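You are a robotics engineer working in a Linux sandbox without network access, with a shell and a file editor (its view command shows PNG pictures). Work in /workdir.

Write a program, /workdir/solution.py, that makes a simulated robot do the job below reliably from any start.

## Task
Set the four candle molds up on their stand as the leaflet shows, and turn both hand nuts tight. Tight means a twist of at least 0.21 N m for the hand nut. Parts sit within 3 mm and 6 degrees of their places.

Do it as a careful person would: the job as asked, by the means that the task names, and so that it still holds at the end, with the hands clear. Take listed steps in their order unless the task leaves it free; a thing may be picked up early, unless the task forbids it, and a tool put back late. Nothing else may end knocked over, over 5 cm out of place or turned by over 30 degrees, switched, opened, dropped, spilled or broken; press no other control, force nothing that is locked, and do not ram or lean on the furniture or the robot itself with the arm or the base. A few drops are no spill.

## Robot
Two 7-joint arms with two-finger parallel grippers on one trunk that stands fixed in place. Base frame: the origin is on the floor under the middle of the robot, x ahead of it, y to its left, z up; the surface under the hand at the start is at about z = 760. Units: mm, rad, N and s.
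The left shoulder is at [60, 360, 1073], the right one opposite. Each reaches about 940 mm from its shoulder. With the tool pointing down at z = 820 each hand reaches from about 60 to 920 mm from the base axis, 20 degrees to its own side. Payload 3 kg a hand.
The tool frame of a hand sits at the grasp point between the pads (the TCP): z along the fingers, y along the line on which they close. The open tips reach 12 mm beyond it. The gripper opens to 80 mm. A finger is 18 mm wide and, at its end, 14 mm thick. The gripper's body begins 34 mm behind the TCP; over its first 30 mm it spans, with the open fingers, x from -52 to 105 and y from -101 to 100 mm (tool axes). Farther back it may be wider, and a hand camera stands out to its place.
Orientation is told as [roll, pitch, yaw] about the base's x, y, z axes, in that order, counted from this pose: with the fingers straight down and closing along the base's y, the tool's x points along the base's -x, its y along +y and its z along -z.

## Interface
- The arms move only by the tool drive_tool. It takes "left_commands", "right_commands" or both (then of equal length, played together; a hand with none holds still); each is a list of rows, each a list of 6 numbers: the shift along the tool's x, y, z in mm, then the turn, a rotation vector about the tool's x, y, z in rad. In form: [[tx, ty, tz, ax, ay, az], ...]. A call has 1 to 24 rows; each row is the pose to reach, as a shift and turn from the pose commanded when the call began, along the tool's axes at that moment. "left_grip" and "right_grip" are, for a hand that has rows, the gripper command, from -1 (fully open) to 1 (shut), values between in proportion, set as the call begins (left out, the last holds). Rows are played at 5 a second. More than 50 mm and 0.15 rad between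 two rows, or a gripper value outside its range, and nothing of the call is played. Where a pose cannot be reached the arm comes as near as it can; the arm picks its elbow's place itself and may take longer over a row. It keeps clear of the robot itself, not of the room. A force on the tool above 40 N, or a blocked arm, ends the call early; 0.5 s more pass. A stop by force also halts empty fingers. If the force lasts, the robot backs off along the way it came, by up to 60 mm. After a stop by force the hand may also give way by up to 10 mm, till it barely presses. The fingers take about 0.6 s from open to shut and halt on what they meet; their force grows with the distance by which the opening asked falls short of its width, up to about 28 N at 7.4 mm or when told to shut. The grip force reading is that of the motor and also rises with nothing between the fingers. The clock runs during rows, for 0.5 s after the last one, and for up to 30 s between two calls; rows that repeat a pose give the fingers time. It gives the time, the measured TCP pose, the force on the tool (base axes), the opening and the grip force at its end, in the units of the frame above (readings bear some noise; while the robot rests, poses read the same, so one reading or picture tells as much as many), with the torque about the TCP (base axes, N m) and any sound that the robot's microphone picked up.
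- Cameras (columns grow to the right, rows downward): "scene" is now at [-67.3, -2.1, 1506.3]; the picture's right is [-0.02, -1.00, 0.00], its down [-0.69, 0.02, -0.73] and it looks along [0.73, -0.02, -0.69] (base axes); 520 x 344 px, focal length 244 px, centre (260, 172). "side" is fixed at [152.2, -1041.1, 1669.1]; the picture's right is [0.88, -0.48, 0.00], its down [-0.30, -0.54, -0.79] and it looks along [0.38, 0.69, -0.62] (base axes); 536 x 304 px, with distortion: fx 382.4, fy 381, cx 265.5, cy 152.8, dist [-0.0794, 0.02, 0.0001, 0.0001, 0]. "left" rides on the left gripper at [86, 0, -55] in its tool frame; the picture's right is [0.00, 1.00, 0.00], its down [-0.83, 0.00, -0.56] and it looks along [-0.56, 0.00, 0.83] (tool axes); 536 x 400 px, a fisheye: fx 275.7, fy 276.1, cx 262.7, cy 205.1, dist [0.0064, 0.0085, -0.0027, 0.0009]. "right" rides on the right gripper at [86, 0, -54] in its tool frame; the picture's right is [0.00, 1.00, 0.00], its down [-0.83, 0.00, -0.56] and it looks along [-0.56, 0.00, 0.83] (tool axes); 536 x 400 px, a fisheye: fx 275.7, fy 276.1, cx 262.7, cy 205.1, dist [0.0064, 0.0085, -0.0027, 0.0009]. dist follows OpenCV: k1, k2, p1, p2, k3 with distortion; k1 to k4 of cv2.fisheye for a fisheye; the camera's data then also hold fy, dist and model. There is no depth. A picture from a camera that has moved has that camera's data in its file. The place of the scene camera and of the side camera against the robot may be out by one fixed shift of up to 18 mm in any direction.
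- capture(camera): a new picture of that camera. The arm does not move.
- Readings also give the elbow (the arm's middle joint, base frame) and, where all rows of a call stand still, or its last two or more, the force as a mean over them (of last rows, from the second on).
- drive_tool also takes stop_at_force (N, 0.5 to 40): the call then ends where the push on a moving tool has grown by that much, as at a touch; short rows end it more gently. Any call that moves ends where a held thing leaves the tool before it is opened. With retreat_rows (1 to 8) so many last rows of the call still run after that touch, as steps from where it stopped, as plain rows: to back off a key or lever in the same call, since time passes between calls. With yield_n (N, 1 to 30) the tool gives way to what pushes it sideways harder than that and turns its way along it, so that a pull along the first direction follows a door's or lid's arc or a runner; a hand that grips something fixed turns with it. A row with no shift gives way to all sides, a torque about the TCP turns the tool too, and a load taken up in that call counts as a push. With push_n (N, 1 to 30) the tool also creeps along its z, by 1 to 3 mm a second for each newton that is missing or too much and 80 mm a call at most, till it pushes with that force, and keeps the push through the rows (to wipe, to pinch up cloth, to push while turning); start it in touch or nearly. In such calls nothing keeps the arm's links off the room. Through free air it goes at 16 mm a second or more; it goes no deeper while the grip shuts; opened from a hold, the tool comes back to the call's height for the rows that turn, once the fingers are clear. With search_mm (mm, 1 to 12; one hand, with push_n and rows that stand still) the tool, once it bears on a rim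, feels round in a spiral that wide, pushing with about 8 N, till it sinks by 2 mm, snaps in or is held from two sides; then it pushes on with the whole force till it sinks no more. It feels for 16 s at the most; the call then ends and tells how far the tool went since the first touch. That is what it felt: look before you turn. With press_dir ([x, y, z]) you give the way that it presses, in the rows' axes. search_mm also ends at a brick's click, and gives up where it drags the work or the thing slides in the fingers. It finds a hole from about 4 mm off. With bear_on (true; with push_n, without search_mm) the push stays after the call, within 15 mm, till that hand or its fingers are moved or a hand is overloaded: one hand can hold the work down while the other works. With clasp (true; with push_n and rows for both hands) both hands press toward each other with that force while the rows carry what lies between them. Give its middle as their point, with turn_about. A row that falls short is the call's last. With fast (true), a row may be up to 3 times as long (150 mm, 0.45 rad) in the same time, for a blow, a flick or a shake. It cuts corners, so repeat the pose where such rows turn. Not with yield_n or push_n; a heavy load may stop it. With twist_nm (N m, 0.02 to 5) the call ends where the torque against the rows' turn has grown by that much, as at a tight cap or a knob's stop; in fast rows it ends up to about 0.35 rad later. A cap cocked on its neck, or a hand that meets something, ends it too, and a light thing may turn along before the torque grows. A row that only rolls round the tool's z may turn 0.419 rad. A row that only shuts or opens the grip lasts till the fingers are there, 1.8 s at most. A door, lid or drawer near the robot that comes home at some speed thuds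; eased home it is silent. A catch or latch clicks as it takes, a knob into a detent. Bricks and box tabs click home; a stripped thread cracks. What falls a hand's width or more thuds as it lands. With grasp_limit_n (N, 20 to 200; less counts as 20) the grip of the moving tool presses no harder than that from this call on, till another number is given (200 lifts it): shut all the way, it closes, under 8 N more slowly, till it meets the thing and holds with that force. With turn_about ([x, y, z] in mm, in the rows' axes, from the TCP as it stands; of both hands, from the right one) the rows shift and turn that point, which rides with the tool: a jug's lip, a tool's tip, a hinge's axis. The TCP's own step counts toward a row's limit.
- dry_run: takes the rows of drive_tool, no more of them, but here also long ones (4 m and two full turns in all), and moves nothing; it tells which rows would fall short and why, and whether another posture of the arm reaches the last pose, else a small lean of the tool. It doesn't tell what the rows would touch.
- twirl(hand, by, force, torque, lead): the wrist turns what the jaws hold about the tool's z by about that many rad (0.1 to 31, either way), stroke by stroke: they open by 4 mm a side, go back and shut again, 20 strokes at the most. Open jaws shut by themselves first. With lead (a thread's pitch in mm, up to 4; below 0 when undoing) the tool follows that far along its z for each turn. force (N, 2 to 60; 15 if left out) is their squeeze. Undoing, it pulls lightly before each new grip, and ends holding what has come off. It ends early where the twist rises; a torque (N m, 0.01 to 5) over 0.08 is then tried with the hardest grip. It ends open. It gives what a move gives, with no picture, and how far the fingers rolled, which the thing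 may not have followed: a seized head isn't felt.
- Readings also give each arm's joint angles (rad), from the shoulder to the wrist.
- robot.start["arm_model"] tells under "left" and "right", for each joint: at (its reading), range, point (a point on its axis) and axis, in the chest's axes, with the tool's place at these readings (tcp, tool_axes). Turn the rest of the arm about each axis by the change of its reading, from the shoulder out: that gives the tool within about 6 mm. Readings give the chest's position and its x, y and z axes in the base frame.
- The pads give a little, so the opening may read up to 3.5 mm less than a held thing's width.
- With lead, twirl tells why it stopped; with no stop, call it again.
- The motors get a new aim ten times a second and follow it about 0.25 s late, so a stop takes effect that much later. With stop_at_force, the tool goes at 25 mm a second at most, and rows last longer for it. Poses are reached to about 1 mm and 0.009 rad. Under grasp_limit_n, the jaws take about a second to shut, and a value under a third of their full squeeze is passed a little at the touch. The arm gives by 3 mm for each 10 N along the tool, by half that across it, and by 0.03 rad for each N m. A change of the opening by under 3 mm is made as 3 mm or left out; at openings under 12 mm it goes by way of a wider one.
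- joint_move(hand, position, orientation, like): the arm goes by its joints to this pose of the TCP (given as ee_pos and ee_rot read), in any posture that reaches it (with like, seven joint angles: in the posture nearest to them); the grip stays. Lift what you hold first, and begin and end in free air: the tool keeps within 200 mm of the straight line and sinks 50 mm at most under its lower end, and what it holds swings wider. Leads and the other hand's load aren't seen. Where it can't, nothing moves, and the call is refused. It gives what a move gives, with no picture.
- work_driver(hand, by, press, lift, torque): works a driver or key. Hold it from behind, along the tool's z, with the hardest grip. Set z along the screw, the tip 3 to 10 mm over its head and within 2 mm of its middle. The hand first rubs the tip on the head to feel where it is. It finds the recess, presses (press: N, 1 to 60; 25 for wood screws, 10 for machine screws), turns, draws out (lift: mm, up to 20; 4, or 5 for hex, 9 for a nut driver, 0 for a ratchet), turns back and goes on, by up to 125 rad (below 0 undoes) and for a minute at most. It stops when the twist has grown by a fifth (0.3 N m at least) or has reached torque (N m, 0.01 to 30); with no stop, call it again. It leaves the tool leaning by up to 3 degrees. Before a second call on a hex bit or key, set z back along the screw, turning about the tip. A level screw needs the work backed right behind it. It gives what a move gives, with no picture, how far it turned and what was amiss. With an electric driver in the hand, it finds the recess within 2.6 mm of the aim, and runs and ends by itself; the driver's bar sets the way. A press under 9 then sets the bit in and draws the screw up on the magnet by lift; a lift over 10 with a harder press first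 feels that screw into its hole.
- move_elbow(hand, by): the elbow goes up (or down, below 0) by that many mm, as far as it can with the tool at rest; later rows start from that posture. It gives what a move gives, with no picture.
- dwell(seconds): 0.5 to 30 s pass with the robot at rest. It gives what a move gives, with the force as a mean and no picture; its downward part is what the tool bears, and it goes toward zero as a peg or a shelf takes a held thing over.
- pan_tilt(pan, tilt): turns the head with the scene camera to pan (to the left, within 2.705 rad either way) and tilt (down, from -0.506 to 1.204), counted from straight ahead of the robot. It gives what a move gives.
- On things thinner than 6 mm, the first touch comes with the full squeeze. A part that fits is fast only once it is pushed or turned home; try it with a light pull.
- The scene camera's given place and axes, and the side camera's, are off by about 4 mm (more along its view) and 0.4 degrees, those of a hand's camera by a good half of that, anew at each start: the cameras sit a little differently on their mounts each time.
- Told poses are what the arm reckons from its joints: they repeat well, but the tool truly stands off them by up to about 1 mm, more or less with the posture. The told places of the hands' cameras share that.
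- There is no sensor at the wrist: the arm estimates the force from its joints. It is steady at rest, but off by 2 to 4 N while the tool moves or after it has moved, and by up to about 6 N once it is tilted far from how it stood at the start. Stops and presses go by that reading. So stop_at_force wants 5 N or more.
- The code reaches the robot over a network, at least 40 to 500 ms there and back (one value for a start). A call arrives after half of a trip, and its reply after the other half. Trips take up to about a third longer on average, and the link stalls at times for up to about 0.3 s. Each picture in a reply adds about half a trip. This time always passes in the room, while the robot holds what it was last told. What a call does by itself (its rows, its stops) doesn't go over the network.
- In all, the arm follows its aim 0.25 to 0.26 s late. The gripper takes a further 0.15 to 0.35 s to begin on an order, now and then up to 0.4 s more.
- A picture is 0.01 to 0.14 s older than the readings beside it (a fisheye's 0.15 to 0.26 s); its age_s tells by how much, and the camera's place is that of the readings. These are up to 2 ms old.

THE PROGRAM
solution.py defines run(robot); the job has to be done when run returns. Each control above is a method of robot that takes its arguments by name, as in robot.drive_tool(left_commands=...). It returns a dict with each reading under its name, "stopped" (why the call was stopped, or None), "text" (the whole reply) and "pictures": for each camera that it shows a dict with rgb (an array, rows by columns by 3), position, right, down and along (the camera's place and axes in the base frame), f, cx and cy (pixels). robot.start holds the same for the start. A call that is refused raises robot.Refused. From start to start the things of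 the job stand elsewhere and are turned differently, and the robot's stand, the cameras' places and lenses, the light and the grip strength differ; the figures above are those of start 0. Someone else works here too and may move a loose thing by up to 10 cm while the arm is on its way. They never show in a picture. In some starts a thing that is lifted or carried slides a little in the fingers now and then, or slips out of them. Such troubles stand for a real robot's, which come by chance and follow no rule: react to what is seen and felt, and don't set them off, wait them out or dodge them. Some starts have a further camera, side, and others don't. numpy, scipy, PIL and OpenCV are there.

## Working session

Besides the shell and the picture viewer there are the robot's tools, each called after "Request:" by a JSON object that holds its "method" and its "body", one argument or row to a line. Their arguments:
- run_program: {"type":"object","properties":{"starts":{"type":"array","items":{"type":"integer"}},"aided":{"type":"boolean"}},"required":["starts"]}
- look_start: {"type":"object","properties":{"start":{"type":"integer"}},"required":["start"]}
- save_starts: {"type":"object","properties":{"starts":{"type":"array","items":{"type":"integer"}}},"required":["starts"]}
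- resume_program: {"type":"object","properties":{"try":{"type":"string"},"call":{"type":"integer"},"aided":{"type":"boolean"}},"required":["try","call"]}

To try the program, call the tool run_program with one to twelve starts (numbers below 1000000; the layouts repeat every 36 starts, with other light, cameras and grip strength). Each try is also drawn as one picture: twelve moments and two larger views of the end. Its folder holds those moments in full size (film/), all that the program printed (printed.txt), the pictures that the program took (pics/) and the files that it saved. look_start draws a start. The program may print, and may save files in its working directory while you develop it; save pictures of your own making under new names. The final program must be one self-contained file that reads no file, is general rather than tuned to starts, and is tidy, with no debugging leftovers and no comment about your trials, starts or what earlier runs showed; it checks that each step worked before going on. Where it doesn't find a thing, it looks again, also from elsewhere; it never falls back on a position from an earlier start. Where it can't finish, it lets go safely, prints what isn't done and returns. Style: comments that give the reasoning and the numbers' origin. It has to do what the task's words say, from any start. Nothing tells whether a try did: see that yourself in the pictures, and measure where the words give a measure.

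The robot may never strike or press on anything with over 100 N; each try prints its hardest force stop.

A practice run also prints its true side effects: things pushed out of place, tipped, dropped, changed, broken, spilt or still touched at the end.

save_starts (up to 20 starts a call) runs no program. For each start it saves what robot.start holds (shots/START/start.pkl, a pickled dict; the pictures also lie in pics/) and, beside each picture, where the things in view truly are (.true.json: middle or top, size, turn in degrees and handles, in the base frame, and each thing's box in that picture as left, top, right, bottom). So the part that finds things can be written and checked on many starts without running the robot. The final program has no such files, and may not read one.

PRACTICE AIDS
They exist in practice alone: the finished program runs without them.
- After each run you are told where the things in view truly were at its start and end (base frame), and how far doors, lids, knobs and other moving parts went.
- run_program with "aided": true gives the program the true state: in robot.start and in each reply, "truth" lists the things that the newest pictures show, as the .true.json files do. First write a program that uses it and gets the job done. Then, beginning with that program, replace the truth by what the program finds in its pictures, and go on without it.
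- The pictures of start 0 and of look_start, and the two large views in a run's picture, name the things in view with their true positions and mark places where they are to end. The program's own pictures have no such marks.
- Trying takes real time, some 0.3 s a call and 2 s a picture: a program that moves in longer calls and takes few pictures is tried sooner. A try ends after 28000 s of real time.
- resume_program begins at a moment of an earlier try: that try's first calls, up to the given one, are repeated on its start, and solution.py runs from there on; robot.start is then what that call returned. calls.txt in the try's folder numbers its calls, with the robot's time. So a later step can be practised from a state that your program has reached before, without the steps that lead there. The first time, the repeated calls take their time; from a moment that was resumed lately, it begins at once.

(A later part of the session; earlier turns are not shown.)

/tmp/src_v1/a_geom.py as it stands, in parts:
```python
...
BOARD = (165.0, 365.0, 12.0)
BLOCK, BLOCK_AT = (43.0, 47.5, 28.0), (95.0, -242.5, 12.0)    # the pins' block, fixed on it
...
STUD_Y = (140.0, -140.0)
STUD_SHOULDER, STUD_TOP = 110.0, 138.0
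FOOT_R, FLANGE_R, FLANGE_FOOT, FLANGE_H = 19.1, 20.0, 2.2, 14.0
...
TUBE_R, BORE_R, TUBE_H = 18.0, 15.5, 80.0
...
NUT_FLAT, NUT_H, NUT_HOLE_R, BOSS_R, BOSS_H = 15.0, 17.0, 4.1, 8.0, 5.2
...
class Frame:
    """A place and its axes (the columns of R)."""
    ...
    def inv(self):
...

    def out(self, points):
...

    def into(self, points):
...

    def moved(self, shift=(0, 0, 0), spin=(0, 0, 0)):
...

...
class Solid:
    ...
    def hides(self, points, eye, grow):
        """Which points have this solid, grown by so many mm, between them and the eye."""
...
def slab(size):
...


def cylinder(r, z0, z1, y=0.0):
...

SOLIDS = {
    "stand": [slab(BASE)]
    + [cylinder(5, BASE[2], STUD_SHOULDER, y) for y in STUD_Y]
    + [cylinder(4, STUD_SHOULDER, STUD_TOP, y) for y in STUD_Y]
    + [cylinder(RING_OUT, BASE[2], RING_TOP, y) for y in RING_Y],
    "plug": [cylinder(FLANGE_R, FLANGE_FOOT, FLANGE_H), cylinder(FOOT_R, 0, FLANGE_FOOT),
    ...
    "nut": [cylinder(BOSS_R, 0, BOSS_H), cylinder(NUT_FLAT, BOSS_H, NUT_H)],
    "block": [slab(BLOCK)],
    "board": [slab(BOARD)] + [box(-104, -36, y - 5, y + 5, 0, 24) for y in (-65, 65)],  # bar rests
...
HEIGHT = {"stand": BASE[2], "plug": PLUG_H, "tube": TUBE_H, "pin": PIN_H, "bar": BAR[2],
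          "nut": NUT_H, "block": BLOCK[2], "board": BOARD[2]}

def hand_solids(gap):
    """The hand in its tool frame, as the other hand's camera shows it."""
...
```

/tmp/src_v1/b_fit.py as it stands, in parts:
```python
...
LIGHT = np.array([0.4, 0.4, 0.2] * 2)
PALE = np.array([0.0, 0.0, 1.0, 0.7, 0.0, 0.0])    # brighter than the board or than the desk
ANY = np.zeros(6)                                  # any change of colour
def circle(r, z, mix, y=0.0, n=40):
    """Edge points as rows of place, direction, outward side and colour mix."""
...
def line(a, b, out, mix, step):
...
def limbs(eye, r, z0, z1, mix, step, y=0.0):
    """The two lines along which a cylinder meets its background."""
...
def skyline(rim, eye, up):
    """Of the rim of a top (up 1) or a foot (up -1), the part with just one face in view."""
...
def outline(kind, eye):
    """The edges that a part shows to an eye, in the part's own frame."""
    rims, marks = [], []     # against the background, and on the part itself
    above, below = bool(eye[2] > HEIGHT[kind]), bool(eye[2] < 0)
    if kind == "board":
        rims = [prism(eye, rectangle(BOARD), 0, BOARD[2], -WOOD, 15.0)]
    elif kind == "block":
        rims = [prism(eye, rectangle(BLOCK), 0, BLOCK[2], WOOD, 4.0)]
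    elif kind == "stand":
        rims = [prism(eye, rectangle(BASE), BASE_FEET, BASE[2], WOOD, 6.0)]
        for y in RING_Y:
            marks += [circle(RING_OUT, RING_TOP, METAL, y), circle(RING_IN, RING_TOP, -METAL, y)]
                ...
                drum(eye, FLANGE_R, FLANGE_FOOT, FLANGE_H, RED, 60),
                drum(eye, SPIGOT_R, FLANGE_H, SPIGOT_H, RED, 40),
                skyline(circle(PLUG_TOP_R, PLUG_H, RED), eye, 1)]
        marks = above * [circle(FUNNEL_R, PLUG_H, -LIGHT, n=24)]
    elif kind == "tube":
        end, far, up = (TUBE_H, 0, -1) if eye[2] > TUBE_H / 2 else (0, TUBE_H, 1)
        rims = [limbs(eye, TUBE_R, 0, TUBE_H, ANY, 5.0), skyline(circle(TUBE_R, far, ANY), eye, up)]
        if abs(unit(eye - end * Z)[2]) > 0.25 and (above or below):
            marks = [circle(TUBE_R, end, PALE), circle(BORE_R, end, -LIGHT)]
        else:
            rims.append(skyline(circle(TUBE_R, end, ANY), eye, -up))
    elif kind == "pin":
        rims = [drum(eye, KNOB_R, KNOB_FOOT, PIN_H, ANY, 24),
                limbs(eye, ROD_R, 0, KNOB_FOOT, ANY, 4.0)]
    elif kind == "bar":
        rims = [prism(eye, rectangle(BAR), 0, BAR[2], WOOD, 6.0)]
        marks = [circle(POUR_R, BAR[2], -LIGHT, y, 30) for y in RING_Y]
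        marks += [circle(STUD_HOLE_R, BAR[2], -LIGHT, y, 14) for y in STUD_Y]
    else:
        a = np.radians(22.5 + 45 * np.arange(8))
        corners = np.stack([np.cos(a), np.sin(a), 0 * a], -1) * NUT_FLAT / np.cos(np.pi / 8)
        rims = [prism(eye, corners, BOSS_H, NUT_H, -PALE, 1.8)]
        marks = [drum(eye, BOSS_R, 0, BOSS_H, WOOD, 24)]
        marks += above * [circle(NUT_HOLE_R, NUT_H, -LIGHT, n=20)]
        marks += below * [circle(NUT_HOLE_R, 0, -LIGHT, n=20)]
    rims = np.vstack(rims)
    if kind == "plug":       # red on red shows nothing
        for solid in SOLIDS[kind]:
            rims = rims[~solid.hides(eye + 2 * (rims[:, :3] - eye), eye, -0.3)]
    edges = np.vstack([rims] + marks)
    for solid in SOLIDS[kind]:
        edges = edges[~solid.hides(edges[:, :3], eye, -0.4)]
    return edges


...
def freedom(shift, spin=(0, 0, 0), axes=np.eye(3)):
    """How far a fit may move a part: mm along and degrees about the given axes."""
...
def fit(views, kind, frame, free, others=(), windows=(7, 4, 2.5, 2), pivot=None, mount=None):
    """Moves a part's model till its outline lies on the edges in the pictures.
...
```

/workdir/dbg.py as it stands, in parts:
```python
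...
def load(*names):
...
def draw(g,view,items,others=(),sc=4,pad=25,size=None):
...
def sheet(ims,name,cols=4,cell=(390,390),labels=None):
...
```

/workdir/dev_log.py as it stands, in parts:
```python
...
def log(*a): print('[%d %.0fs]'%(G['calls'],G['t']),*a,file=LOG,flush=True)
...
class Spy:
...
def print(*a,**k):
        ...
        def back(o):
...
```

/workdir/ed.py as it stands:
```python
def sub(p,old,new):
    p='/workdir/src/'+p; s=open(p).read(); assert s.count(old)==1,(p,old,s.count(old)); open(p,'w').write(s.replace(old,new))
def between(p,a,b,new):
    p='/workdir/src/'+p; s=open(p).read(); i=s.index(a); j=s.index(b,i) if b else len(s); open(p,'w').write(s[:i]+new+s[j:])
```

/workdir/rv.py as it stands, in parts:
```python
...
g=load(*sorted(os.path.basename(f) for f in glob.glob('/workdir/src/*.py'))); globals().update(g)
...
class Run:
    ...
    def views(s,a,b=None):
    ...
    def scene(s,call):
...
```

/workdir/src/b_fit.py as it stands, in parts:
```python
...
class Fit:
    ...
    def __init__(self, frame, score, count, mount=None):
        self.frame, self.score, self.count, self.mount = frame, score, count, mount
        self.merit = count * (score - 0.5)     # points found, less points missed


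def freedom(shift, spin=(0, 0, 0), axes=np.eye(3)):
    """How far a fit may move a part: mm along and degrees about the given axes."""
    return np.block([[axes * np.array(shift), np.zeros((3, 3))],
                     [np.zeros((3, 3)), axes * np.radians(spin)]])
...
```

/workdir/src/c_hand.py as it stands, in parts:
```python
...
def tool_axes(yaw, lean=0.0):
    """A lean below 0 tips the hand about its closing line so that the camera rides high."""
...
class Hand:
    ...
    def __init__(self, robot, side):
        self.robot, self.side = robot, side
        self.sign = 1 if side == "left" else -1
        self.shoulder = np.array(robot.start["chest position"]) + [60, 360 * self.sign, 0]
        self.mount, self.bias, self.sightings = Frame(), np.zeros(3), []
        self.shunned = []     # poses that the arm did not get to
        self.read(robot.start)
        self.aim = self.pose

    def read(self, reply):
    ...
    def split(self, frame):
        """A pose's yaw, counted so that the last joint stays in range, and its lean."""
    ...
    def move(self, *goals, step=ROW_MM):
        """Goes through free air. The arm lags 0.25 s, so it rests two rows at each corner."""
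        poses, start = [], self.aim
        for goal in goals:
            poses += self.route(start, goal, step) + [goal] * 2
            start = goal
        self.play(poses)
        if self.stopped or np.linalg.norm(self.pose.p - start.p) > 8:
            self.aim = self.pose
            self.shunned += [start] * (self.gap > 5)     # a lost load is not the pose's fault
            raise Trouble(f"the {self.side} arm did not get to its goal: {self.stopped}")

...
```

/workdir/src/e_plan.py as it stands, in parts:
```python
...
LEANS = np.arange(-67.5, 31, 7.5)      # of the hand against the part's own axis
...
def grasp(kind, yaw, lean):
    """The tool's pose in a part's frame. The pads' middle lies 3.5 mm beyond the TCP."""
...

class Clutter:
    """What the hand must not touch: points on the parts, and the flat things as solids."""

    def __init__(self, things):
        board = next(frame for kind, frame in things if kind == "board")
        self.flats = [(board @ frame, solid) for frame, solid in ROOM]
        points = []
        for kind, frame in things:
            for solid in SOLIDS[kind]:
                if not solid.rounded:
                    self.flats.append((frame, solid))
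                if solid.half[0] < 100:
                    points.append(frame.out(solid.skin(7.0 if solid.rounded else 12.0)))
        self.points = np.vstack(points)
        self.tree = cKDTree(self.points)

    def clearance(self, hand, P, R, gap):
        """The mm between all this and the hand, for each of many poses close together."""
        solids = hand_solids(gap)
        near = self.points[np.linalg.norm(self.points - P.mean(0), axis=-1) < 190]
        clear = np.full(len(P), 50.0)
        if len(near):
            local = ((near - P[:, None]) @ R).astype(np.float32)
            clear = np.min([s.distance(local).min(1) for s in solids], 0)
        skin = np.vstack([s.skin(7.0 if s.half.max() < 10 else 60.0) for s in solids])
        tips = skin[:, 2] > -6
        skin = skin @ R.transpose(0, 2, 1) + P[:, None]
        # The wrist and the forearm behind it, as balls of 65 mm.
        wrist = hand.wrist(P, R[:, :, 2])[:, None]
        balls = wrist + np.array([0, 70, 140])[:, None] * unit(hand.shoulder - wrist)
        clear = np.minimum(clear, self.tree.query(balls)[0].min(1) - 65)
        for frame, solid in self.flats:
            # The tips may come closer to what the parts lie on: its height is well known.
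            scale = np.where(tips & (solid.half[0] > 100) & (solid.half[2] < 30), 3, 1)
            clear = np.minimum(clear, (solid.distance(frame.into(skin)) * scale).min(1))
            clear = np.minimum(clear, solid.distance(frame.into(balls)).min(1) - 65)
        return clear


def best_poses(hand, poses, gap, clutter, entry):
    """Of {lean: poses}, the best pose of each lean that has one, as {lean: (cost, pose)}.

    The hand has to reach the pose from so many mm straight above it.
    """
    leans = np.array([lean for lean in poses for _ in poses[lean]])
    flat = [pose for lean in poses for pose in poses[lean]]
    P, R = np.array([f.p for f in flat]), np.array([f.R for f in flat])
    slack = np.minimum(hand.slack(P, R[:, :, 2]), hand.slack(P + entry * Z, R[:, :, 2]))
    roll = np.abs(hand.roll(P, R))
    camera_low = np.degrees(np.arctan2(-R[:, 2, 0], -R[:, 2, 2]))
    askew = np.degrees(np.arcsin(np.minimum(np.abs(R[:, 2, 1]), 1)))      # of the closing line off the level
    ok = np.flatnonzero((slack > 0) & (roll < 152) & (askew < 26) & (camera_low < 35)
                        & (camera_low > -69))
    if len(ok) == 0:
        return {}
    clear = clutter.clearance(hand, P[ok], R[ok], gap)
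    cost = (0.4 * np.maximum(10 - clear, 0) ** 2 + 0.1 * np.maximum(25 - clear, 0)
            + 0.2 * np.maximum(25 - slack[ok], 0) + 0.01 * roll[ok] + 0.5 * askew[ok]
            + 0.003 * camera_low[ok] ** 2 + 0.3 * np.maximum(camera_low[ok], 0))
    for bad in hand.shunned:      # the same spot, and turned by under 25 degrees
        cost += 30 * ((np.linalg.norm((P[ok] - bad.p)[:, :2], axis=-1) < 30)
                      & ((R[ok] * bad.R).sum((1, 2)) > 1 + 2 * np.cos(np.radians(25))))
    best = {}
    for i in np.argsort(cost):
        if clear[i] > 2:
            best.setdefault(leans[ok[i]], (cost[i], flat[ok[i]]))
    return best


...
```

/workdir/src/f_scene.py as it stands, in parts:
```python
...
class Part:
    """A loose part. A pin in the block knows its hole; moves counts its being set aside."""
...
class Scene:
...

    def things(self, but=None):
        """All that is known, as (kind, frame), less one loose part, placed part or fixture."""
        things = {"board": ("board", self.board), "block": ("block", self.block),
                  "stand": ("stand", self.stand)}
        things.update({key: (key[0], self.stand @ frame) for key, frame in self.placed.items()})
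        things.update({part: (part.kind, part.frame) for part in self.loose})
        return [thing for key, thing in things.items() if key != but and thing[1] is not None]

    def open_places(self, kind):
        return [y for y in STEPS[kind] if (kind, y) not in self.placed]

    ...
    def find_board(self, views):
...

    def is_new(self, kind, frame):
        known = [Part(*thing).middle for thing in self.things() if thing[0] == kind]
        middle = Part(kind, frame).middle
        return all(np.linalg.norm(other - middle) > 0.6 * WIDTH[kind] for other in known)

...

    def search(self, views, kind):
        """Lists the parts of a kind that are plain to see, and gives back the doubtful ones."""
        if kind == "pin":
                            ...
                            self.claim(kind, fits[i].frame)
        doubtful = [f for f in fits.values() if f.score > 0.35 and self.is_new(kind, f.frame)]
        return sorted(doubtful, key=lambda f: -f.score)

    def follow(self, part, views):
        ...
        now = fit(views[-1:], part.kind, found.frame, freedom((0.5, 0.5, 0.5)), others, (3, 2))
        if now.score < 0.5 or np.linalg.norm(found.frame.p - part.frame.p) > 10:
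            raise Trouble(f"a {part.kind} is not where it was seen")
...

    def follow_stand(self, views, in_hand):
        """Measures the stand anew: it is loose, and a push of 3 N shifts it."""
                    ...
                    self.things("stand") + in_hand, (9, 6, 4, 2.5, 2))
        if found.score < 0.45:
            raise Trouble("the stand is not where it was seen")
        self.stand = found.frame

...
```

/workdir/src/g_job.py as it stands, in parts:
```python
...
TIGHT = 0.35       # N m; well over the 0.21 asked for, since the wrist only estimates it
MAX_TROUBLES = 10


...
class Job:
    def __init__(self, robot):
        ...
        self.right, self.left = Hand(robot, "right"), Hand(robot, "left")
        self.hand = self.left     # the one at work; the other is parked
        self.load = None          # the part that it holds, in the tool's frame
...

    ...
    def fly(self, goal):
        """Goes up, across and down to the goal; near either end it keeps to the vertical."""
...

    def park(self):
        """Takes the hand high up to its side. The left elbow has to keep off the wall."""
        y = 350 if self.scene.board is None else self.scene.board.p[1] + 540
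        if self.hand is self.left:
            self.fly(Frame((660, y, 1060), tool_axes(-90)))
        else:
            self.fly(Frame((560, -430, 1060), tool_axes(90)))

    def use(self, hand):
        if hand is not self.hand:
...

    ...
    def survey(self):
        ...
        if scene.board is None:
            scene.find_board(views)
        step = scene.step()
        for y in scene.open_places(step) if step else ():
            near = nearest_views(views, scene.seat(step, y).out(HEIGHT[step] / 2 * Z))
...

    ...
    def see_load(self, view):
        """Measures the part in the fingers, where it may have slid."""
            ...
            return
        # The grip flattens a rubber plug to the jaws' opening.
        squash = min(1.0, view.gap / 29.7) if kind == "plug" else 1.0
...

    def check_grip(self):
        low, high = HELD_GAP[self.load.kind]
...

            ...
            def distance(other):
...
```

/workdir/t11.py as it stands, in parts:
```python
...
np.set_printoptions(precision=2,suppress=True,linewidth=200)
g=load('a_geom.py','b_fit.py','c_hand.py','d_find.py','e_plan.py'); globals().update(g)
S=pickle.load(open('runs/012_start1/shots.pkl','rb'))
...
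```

View /workdir/runs/014_start10/film/11_407s.png

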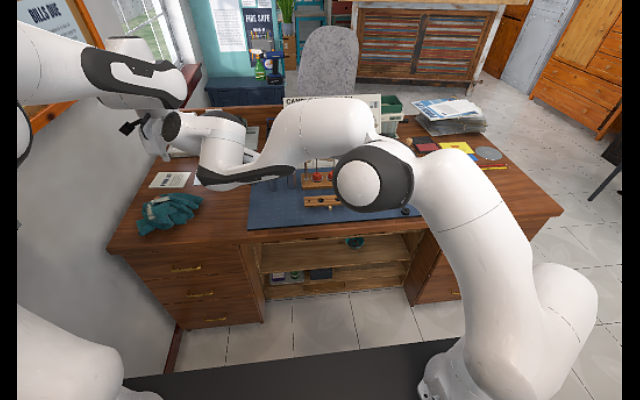

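```bash
cd /workdir && cat > rt.py <<'E'
# shows the moves of a log that needed more than one touch, or had a trouble
import sys,re,glob
for d in sorted(glob.glob('/workdir/runs/%s*'%sys.argv[1])):
    t=open(d+'/log.txt').read(); print('==',d.split('/')[-1],t.strip().split('\n')[-1][:40])
    for m in re.split(r'\n(?=\[\d+ \d+s\] MOVE)',t)[1:]:
        if m.count('feel 6')>1:
            L=[l for l in m.split('\n') if re.search('MOVE|load|feel 6|feel 1[28]',l)]
            print('\n'.join(l[:118].replace('stopped in row','r') for l in L[:int(sys.argv[2]) if len(sys.argv)>2 else 8]))
E
python3 rt.py 014_start0 12; python3 rt.py 014_start32 12; python3 rt.py 014_start10
cat > t16.py <<'E'
from rv import *
r=Run('014_start17'); ims=[]
for c,p in((263,None),(267,1),(271,1),(274,1)):
    v=r.views(c)[0]; R=tool_axes(0,-45); held=grasp('tube',0,-45).inv()
    ims.append(draw(g,v,[('tube',v.tool@held)],sc=4,pad=25))
sheet(ims,'v/a.png',4,(380,380))
E
python3 t16.py
```

```text
== 014_start0 [424 1212s] END cpu 71 elbow 357.1 [('ba
[219 468s] MOVE tube right [719.1 193.5 813.3] -> -96.0 cost 4.6 yaw -150->120 lean -30
[230 492s]    load [-38.7  -0.2  70.7] 0.81/116 [ 798.4 -256.5  937.2] err [-0.9  0.1  2.2] tilt 0.7/1
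[234 502s]    load [-39.    0.5  70.6] 0.64/115 [ 799.8 -255.4  826. ] err [0.5 0.3 6. ] tilt 1.1/1
[235 505s]    feel 6 True off [ 0.7 -0.1  9.6] gap 35.2 r 6 (right hand): the force on the tool changed
[236 507s]    feel 12 True off [ 0.   0.1 11.9] gap 35.2 r 3 (right hand): the force on the tool changed
[237 509s]    feel 18 True off [-0.2  0.7 11.2] gap 35.4 r 5 (right hand): the force on the tool changed
[239 510s]    load [-39.6   1.4  70.6] 0.62/114 [ 800.3 -255.9  825.7] err [-0.6  0.2  5.7] tilt 0.3/1
[240 513s]    feel 6 True off [0.7 0.6 8.4] gap 35.2 r 6 (right hand): the force on the tool changed
[241 514s]    feel 12 True off [ 0.1 -0.2 12. ] gap 35.2 r 4 (right hand): the force on the tool changed
[242 516s]    feel 18 True off [ 0.4  0.4 11.8] gap 35.4 r 4 (right hand): the force on the tool changed
[244 518s]    load [-40.7   1.8  71.3] 0.73/115 [ 800.1 -255.8  823.5] err [-0.4  0.3  3.5] tilt 0.6/1
[245 520s]    feel 6 True off [ 1.3 -0.4  6.7] gap 35.4 r 5 (right hand): the force on the tool changed
[340 703s] MOVE nut right [ 688.8 -522.4  781.6] -> -140.0 cost 2.3 yaw 29->50 lean -0
[352 731s]    load [-0.5  0.5 18.9] 1.00/54 [ 799.6 -299.4  938.3] err [0.5 1.6 0.8] tilt 0.2/0
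[354 734s]    load [-0.5  0.5 18.9] 0.96/54 [ 799.5 -299.2  919.1] err [0.6 1.8 0.6] tilt 0.4/0
[355 736s]    feel 6 True off [ 0.5  0.1 10.4] gap 29.0 r 4 (right hand): the force on the tool changed
[357 737s]    load [-0.4  0.5 18.9] 1.00/54 [ 800.2 -299.8  919.2] err [0.2 1.1 0.7] tilt 0.3/1
[358 740s]    feel 6 True off [0.3 0.3 4.5] gap 29.0 r 6 (right hand): the force on the tool changed
== 014_start32 [452 1344s] END cpu 117 elbow 381.1 [('b
[373 830s] MOVE nut left [619.8  64.2 783.2] -> 140.0 cost 2.5 yaw -79->140 lean -4
[386 860s]    load [-2.2  0.3 19.1] 0.98/54 [796.9  28.9 940.5] err [-1.1  0.9  1. ] tilt 0.4/0
[388 863s]    load [-2.3  0.3 19.2] 1.00/54 [798.7  29.4 920.1] err [-2.3  1.4  1.6] tilt 0.3/0
[389 865s]    feel 6 True off [-0.1  0.4  9.1] gap 29.0 r 5 (left hand): the force on the tool changed 
[391 866s]    load [-2.3  0.3 19.2] 0.98/54 [798.7  30.1 920.4] err [-2.3  1.   0.9] tilt 0.2/1
[392 869s]    feel 6 True off [ 0.6 -0.4 10.2] gap 29.0 r 5 (left hand): the force on the tool changed 
[394 870s]    load [-2.3  0.4 19.2] 1.00/54 [799.4  29.3 920.4] err [-1.6  1.4  0.9] tilt 0.4/1
[395 872s]    feel 6 True off [-0.5  0.6 11.8] gap 29.0 r 4 (left hand): the force on the tool changed 
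[397 874s]    load [-2.3  0.3 19.2] 0.96/54 [797.9  30.8 920.9] err [-2.2  0.8  1.4] tilt 0.4/0
[398 876s]    feel 6 True off [-0.6 -0.6 10.1] gap 29.0 r 5 (left hand): the force on the tool changed 
[400 878s]    load [-2.3  0.3 19.2] 0.98/54 [799.2  28.3 921. ] err [-1.8  0.3  1.5] tilt 0.2/1
[401 880s]    feel 6 True off [ 0.8  0.3 10.1] gap 29.0 r 4 (left hand): the force on the tool changed 
== 014_start10 [197 407s] END cpu 53 elbow 356.8 [('pin
[63 146s] MOVE plug right [718.1  18.6 785.9] -> -96.0 cost 4.2 yaw -150->60 lean -15
[76 178s]    load [-6.5  0.4 30. ] 0.60/98 [ 796.8 -307.8  936.6] err [-1.2 -0.8  4.1] tilt 0.5/3
[78 182s]    load [-6.6  0.1 30.8] 0.72/97 [ 799.  -306.8  807.1] err [-1.  -0.8  3.6] tilt 0.1/2
[79 185s]    feel 6 True off [-0.1 -0.6  9.8] gap 25.2 r 5 (right hand): the force on the tool changed
[81 186s]    load [-8.2  0.4 31.1] 0.75/96 [ 799.4 -305.1  805.6] err [-0.6 -0.1  3.1] tilt 0.0/6
[82 188s]    feel 6 True off [-0.1 -0.1  6.9] gap 25.2 r 4 (right hand): the force on the tool changed
[83 190s]    feel 12 True off [ 0.3  1.  10.7] gap 25.2 r 3 (right hand): the force on the tool changed
[84 192s]    feel 18 True off [ 0.3  0.2 11.6] gap 25.2 r 4 (right hand): the force on the tool changed
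[156 333s] MOVE pin right [ 859.3 -424.3  838.8] -> 96.0 cost 2.4 yaw 140->120 lean -15
[167 355s]    load [-29.    0.8 115.3] 0.74/78 [ 798.5 -116.8  939.7] err [-0.9 -1.6  4.7] tilt 0.6/1
[169 358s]    load [-29.   -0.4 115.3] 0.74/78 [ 801.7 -114.4  826.1] err [-0.8 -1.   4.1] tilt 0.7/1
[170 361s]    feel 6 True off [ 0.4 -0.2  6.8] gap 11.7 r 8 (right hand): the force on the tool changed
[171 363s]    feel 12 True off [ 0.2  0.2 11.9] gap 11.7 r 4 (right hand): the force on the tool changed
[172 365s]    feel 18 True off [ 0.8  1.  11.8] gap 11.7 r 5 (right hand): the force on the tool changed
[174 366s]    load [-29.    2.  115.3] 0.74/78 [ 800.7 -115.3  825.2] err [ 0.3 -1.4  4.2] tilt 0.9/1
[175 370s]    feel 6 True off [ 0.  -0.3  6.6] gap 11.7 r 8 (right hand): the force on the tool changed
```

View /workdir/v/a.png

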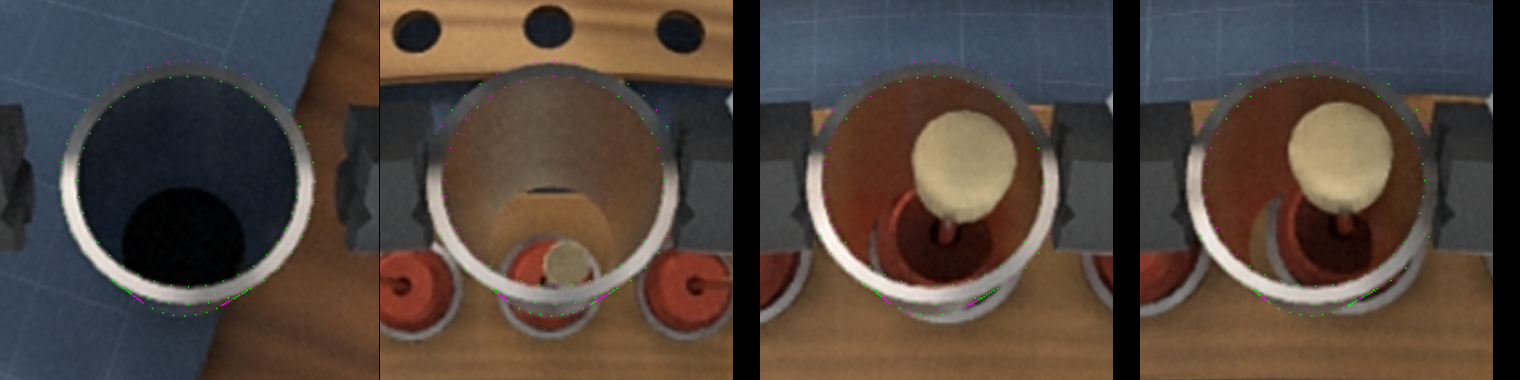

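```bash
cd /workdir && python3 - <<'E'
from ed import *
# --- outlines
p='b_fit.py'
sub(p,'''    rims, marks = [], []     # against the background, and on the part itself
''','''    rims, marks, inside = [], [], []     # against the background, on the part, in its bore
''')
sub(p,'''            marks = [circle(TUBE_R, end, PALE), circle(BORE_R, end, -LIGHT)]
''','''            marks = [circle(TUBE_R, end, PALE), circle(BORE_R, end, -LIGHT)]
            bore = circle(BORE_R, far, ANY)
            mouth = bore[:, :3] + (eye - bore[:, :3]) * (end - far) / (eye[2] - far)
            inside = [bore[np.hypot(mouth[:, 0], mouth[:, 1]) < BORE_R - 1.5]]
''')
sub(p,'''    elif kind == "bar":
        rims = [prism''','''    elif kind == "stud":
        rims = [limbs(eye, STUD_R, STUD_TOP - 14, STUD_TOP - 1, ANY, 1.0),
                skyline(circle(STUD_R - 0.4, STUD_TOP, ANY, n=24), eye, 1)]
    elif kind == "bar":
        rims = [prism''')
sub(p,'''        edges = edges[~solid.hides(edges[:, :3], eye, -0.4)]
    return edges
''','''        edges = edges[~solid.hides(edges[:, :3], eye, -0.4)]
    return np.vstack([edges] + inside)
''')
p='a_geom.py'
sub(p,"STUD_SHOULDER, STUD_TOP = 110.0, 138.0","STUD_R, STUD_SHOULDER, STUD_TOP = 4.0, 110.0, 138.0")
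sub(p,"[cylinder(4, STUD_SHOULDER","[cylinder(STUD_R, STUD_SHOULDER")
sub(p,'''    "block": [slab(BLOCK)],''','''    "stud": [],
    "block": [slab(BLOCK)],''')
sub(p,'''"nut": NUT_H, "block"''','''"nut": NUT_H, "stud": STUD_TOP, "block"''')
E
cat > t17.py <<'E'
from rv import *
import re
ims=[];lab=[]
for name in('014_start0','014_start32','014_start17'):
    r=Run(name); t=open(r.d+'/log.txt').read()
    for m in re.split(r'\n(?=\[\d+ \d+s\] MOVE)',t)[1:]:
        h=re.match(r'\[(\d+) .*MOVE nut.*-> (-?140)',m)
        if not h: continue
        sc=r.scene(int(h[1])); y=float(h[2]); c=int(re.search(r'\[(\d+) \d+s\]    load',m)[1]); v=r.views(c)[0]
        lean=float(re.search(r'lean (-?\d+)',m)[1]); nut=[('nut',v.tool@grasp('nut',0,lean).inv())]
        sc.follow_stand([v],nut); f0=sc.stand@Frame((0,y,0))
        f=fit([v],'stud',f0,freedom((1.5,1.5,.2)),nut+[t for t in sc.things('stand')],(5,3,2,2))
        print(name,y,f0.p,f.frame.p-f0.p,'%.2f/%d'%(f.score,f.count)); ims.append(draw(g,v,[('stud',f.frame)],nut,sc=8,pad=14))
sheet(ims,'v/a.png',6,(250,300))
E
python3 t17.py
```

```text
014_start0 -140.0 [ 799.7 -299.6  772.7] [-0.2  0.1 -0. ] 0.82/38
014_start0 140.0 [800.3 -20.3 772.6] [ 0.3  0.3 -0. ] 0.79/38
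014_start32 -140.0 [ 798.7 -250.5  774.8] [-0.4  0.2 -0. ] 0.97/38
014_start32 140.0 [799.2  29.5 774.6] [ 0.7 -0.3 -0. ] 1.00/39
014_start17 -140.0 [ 799.7 -200.8  773.2] [-0.3  0.2  0. ] 0.90/39
014_start17 140.0 [800.8  79.5 773.2] [-0.5  0.5 -0. ] 0.97/38
```

View /workdir/v/a.png

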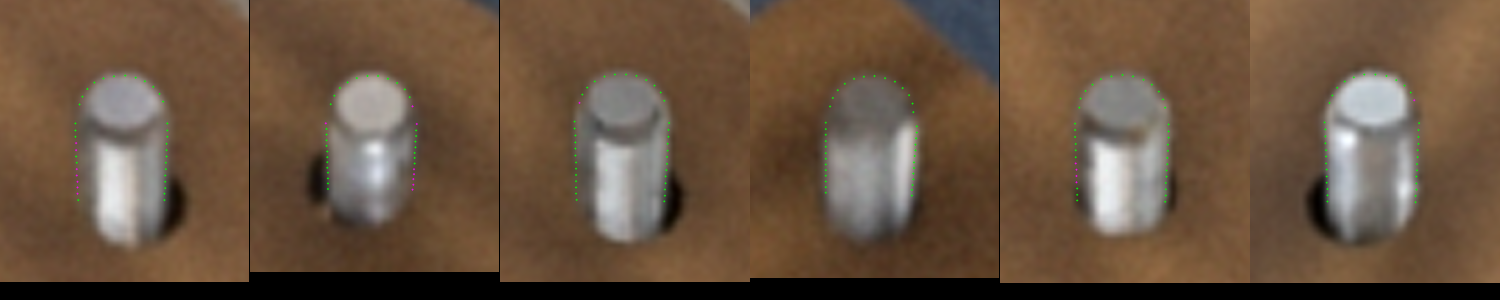

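```bash
cd /workdir && cp /tmp/src_v1/a_geom.py src/a_geom.py && python3 - <<'E'
from ed import *
between('b_fit.py','    elif kind == "stud":','    elif kind == "bar":','')
p='c_hand.py'
sub(p,'''            self.shunned += [start] * (self.gap > 5)     # a lost load is not the pose's fault
''','''            self.shunned += [start, self.pose] * (self.gap > 5)   # unless a lost load stopped it
''')
sub(p,'''        self.shunned = []     # poses that the arm did not get to
''','''        self.shunned = []     # poses that the arm did not get to, or not away from
        self.fence = None     # the y beyond which the parked other hand is in the way
''')
p='e_plan.py'
between(p,"class Clutter:","    def __init__(self, things):",'''def hand_skin(gap):
    """Points on the hand in its tool frame, close together on the fingers."""
    return np.vstack([s.skin(7.0 if s.half.max() < 10 else 60.0) for s in hand_solids(gap)])


class Clutter:
    """What the hand must not touch: points on the parts, and the flat things as solids."""

''')
sub(p,'''        solids = hand_solids(gap)
        near =''','''        near =''')
sub(p,"for s in solids], 0)","for s in hand_solids(gap)], 0)")
sub(p,"        skin = np.vstack([s.skin(7.0 if s.half.max() < 10 else 60.0) for s in solids])\n","        skin = hand_skin(gap)\n")
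sub(p,'''    ok = np.flatnonzero((slack > 0) & (roll < 152) & (askew < 26) & (camera_low < 35)
                        & (camera_low > -69))
''','''    across = hand.sign * (np.array([P, P - 207 * R[:, :, 2]])[..., 1] - hand.fence) - [[0], [65]]
    ok = np.flatnonzero((slack > 0) & (roll < 152) & (askew < 26) & (camera_low < 35)
                        & (camera_low > -69) & (across > 0).all(0))
''')
p='f_scene.py'
between(p,"    def things(self","    def open_places",'''    def things(self, *but):
        """All that is known, as (kind, frame), less the given parts, places or fixtures."""
        things = {"board": ("board", self.board), "block": ("block", self.block),
                  "stand": ("stand", self.stand)}
        things.update({key: (key[0], self.stand @ frame) for key, frame in self.placed.items()})
        things.update({part: (part.kind, part.frame) for part in self.loose})
        return [thing for key, thing in things.items() if key not in but and thing[1] is not None]

''')
between(p,"    def is_new(self","    def search(self",'''    def has_room(self, kind, frame, mm):
        """A real part rests on something and reaches into nothing, give or take so many mm."""
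        skin = frame.out(np.vstack([solid.skin(5.0) for solid in SOLIDS[kind]]))
        gaps = [solid.distance(other.into(skin)).min() for other_kind, other in self.things()
                for solid in SOLIDS[other_kind][:1 if other_kind == "stand" else None]]
        known = [Part(*thing).middle for thing in self.things() if thing[0] == kind]
        return (abs(min(gaps + [skin[:, 2].min() - self.board.p[2]])) < mm
                and all(np.linalg.norm(other - Part(kind, frame).middle) > 12 for other in known))

    def claim(self, kind, frame):
        if self.has_room(kind, frame, 4):
            self.loose.append(Part(kind, frame))

''')
sub(p,"f.score > 0.35 and self.is_new(kind, f.frame)]","f.score > 0.35 and self.has_room(kind, f.frame, 6)]")
sub(p,"        if now.score < 0.5 or np.linalg.norm(found.frame.p - part.frame.p) > 10:","        if now.refutes(0.5) or np.linalg.norm(found.frame.p - part.frame.p) > 10:")
sub(p,"        if found.score < 0.45:\n","        if found.refutes(0.45):\n")
sub('b_fit.py','''     # points found, less points missed
''','''     # points found, less points missed

    def refutes(self, least):
        """A thing that is all but hidden shows neither that it is there nor that it is gone."""
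        return self.count > 20 and self.score < least
''')
p='g_job.py'
between(p,"    def park(self):","    def use(self",'''    def park(self):
        """Takes the hand high up to its side. Kept ahead, the left elbow stays off the wall."""
        if self.hand is self.left:
            self.fly(Frame((660, self.right.fence + PARK_CLEAR, 1200), tool_axes(-90)))
        else:
            self.fly(Frame((560, self.left.fence - PARK_CLEAR, 1200), tool_axes(90)))

''')
sub(p,'''        self.hand = self.left     # the one''','''        self.right.fence, self.left.fence = 185, -265
        self.hand = self.left     # the one''')
sub(p,'''            scene.find_board(views)
''','''            scene.find_board(views)
            self.right.fence = scene.board.p[1] + BOARD[1] + 10
''')
sub(p,"MAX_TROUBLES = 10\n","PARK_CLEAR = 165.0  # from a parked hand to the other one's fence: half a hand, and a wrist\nMAX_TROUBLES = 10\n")
between(p,"        # The grip flattens a rubber plug","    def check_grip",'''        # The grip flattens a rubber plug to the jaws' opening, so the picture is stretched back.
        stretch = 29.7 / min(view.gap, 29.7) if kind == "plug" else 1.0
        view = copy.copy(view)
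        view.stretch = stretch
        # Between the pads a part can only slide, mostly downward, and turn about the closing line.
        free = freedom((1.5, 0.3, 1.5), (0.15, 1.5, 1.0 if kind == "bar" else 0.15), view.tool.R)
        fits = [fit([view], kind, (view.tool @ held).moved(-down * Z), free,
                    pivot=held.into(3.5 * Z)[2]) for down in (0, 3, 6, 10)]
        fits[0].merit += 3
        found = max(fits, key=lambda f: f.merit)
        if found.score > 0.55:
            self.load.frame = view.tool.inv() @ found.frame

''')
E
grep -n "squash" -A12 /tmp/src_v1/g_job.py | head -14
```

```text
159:        squash = min(1.0, view.gap / 29.7) if kind == "plug" else 1.0
160:        tool, back = view.tool @ Frame(R=np.diag([1, squash, 1])), np.diag([1, 1 / squash, 1])
161-        tilt = 0.4 if kind in ("plug", "nut") else 1.5
162-        found = fit([view], kind, tool @ held, freedom((1.5, 1.5, 0.7), (tilt, tilt, SPIN.get(kind, 0))),
163-                    pivot=HEIGHT[kind] - 3)
164-        if found.score > 0.55:
165-            held = Frame(R=back) @ view.tool.inv() @ found.frame
166-            self.load.frame = Frame(held.p, Rotation.from_matrix(held.R).as_matrix())
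167-
168-    def check_grip(self):
169-        low, high = HELD_GAP[self.load.kind]
170-        if not low < self.hand.gap < high:
171-            raise Trouble(f"the {self.load.kind} is not in the fingers (opening {self.hand.gap})")
172-
```

```bash
cd /workdir && python3 - <<'E'
from ed import *
p='g_job.py'
between(p,"        # The grip flattens a rubber plug","    def check_grip",'''        # The grip flattens a rubber plug to the jaws' opening.
        flat = np.diag([1, min(1, view.gap / 29.7) if kind == "plug" else 1, 1])
        start = view.tool @ Frame(R=flat) @ held
        # Between the pads a part can only slide, mostly downward, and turn about the closing line.
        free = freedom((1.5, 0.3, 1.5), (0.15, 1.5, 1.0 if kind == "bar" else 0.15), view.tool.R)
        fits = [fit([view], kind, start.moved(-down * Z), free, pivot=held.into(3.5 * Z)[2])
                for down in (0, 3, 6, 10)]
        fits[0].merit += 3      # in doubt it has not slid
        found = max(fits, key=lambda f: f.merit)
        if found.score > 0.55:
            turned = found.frame.R @ np.linalg.inv(start.R)
            self.load.frame = view.tool.inv() @ Frame(found.frame.p, turned @ view.tool.R @ held.R)

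''')
E
cat > t18.py <<'E'
from rv import *
import re
_fit=fit; L=[]
def fit2(*a,**k): f=_fit(*a,**k); L.append(f); return f
g['fit']=fit2
class J:
    check_grip=lambda s:None
for name in sys.argv[2:]:
    r=Run(name); t=open(r.d+'/log.txt').read()
    for m in re.split(r'\n(?=\[\d+ \d+s\] MOVE)',t)[1:]:
        h=re.match(r'\[(\d+) .*MOVE (%s).*lean (-?\d+)'%sys.argv[1],m)
        if not h: continue
        kind=h[2]; lean=LEANS[np.argmin(abs(LEANS-float(h[3])))] if kind!='nut' else float(h[3]); j=J(); j.load=Part(kind,grasp(kind,90 if kind=='bar' else 0,lean).inv()); out=''
        for n,l in enumerate(re.finditer(r'\[(\d+) \d+s\]    load \[(.*?)\] \S+ \[(.*?)\] err \[(.*?)\] tilt (\S+)/(\d+)',m)):
            if n>2: break
            v=r.views(int(l[1]))[0]; est,err=np.array(l[3].split(),float),np.array(l[4].split(),float)
            L.clear(); Job.see_load(j,v); f=v.tool@j.load.frame; b=max(L,key=lambda f:f.merit)
            # the old estimate's middle, taking it as upright
            old=est+Z*HEIGHT[kind]/2; e=f.out(Z*HEIGHT[kind]/2)-(old-err)
            out+=' | %s>%s t%.0f/%s s%.2f#%d'%(err,e,f.tilt,l[6],b.score,L.index(b))
        if out: print(name[4:],kind,lean,re.sub(' +',' ',out))
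E
python3 t18.py 'tube' 014_start0 014_start17 014_start32 013;  python3 t18.py 'plug|bar' 014_start10 014_start17
```

```text
start0 tube -30.0  | [-0.1 0.5 1.1]>[-0.3 0.6 1.2] t0/1 s0.71#0 | [ 0.4 -0.1 2. ]>[ 0.4 -0.3 2. ] t0/0 s0.86#0
start0 tube -15.0  | [ 0.2 -0.2 1.8]>[-0.6 -1. 1.5] t0/1 s0.65#0 | [ 0.4 -0.2 1.8]>[ 0.2 -0.3 1.7] t1/0 s0.72#0
start0 tube -30.0  | [-0.9 0.1 2.2]>[-1.2 -0.4 2.2] t0/1 s0.84#0 | [0.5 0.3 6. ]>[0.9 0.3 2.9] t1/1 s0.76#0 | [-0.6 0.2 5.7]>[-0.3 0.8 2.9] t1/1 s0.70#0
start0 tube -15.0  | [-0.4 0.4 2.2]>[-0.2 0.1 2.2] t1/0 s0.76#0 | [0.8 0.1 2. ]>[0.6 0.2 2.1] t0/1 s0.70#0
start17 tube -45.0  | [-1.4 1.8 0.7]>[-0. -1.7 0.6] t2/0 s0.76#0 | [-2.1 3.7 0.7]>[-0.3 -2.5 0.9] t3/3 s0.73#0 | [-2. 3.2 0.9]>[-1.3 -0.3 0.9] t6/6 s0.81#1
start17 tube -22.5  | [ 0. -0.4 1.7]>[ 0.3 -0.1 1.6] t0/1 s0.87#0 | [ 0.1 -1.2 1.9]>[ 0.1 -1.4 1.7] t0/0 s0.90#0
start17 tube -45.0  | [ 0. -0.6 0.5]>[ 1. -0.7 0.5] t1/1 s0.83#0 | [-0.1 -0.8 1.6]>[ 0.3 -0.7 1.8] t0/0 s0.83#0
start17 tube -30.0  | [-0.2 -0.8 1.1]>[-0.1 -0.1 1.4] t0/1 s0.78#0 | [ 0.4 -0.1 1.1]>[ 0.3 -0.2 0.9] t1/0 s0.83#0
start17 tube -22.5  | [0.3 0. 1.6]>[0.2 0.1 1.5] t0/0 s0.91#0 | [-0. 0.2 1.5]>[0.1 0.4 1.2] t0/1 s0.89#0
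start32 tube -45.0  | [-1.7 -0.1 1.5]>[-1.4 -0.6 1.7] t1/0 s0.76#0 | [-2.8 -0.5 2.1]>[-0.3 -0.7 2.7] t3/0 s0.85#0
start32 tube -15.0  | [-0.6 0.2 2.4]>[-0.1 0.2 2.6] t0/0 s0.82#0 | [-1.1 -0. 2.7]>[-1.2 0. 2.8] t0/0 s0.74#0
start32 tube -45.0  | [-2.2 -1.5 1.4]>[-2. -1.3 1.5] t0/1 s0.76#0 | [-2.6 -1.2 1.8]>[-2.8 -1.3 1.9] t1/1 s0.72#0
start32 tube -22.5  | [ 0.1 -0.5 4. ]>[ 0.1 -0.3 4. ] t0/0 s0.92#0 | [ 0.2 -0.4 4. ]>[ 0. -0.5 4. ] t0/1 s0.93#0
 tube -22.5  | [ 0.4 -1.4 2.3]>[ 0.7 -1.2 2.8] t0/0 s0.90#0 | [-0.4 -0.5 2.2]>[-0.4 -0.5 2.3] t0/0 s0.93#0
 tube -45.0  | [-1.1 -1.2 1.8]>[-1.2 -1. 1.7] t0/1 s0.80#0 | [-1.5 -0.3 2.6]>[-1. -0.3 2.8] t1/1 s0.81#0
 tube -37.5  | [-1.1 -0.7 2.7]>[-1.2 -0.4 2.8] t0/1 s0.74#0 | [-1.1 -1.3 2.6]>[-1. -1. 2.8] t0/0 s0.70#0
 tube -15.0  | [-0.8 -0.8 2.5]>[-0.7 -1.3 2.5] t0/0 s0.81#0 | [-0.5 -0.9 3. ]>[-0.5 -0.9 2.8] t0/0 s0.78#0
start10 plug 0.0  | [-0.8 0.2 1.3]>[-0.7 0.2 1.3] t0/0 s0.99#0 | [-1.1 0.2 1.2]>[-1.1 0.2 1.2] t1/0 s0.91#0
start10 plug 0.0  | [-0.9 0.1 2.3]>[-0.9 0.2 2.2] t1/1 s0.92#0 | [-0.7 0.3 1.6]>[-0.5 0.5 1.5] t1/0 s0.93#0
start10 plug -15.0  | [-1.2 -0.8 4.1]>[-0.7 -0.4 2.8] t2/3 s0.78#0 | [-1. -0.8 3.6]>[-0.9 -0.5 3.1] t1/2 s0.74#0 | [-0.6 -0.1 3.1]>[-0.5 0.2 2.3] t3/6 s0.78#0
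start10 plug -7.5  | [-0.6 -0.9 2.3]>[-0.7 -1.1 2.1] t1/0 s0.91#0 | [0. 0. 2.5]>[-0. -0.2 2.3] t0/0 s0.86#0
start17 plug -7.5  | [-0.6 -1.3 1.6]>[-0.5 -0.9 1.2] t0/0 s0.96#0 | [-0.9 -0. 1.1]>[-1. 0.2 0.8] t0/0 s0.91#0
start17 plug -22.5  | [ 0.2 -0.3 0.8]>[ 0.2 -0.3 1.1] t1/1 s1.00#0 | [-0.2 -1.3 0.2]>[1.1 0. 2.2] t2/0 s0.91#0
start17 plug -22.5  | [-0.3 -0.1 1.2]>[-0.5 0.1 1. ] t1/0 s1.00#0 | [-0. -1.1 0.7]>[ 1.5 -0.7 2.1] t1/0 s0.90#0
start17 plug -22.5  | [-0.5 -0.5 0.4]>[-0.3 -0.5 0.4] t0/1 s0.97#0 | [-0.5 0. 0.4]>[ 0.8 -0.6 1.6] t2/1 s0.93#0
start17 bar 7.5  | [-1. -0.1 1.6]>[-0.9 -0.1 1.6] t0/0 s0.82#0 | [-1.3 0.6 0.7]>[-1.3 -0.2 0.8] t1/0 s0.88#1
```

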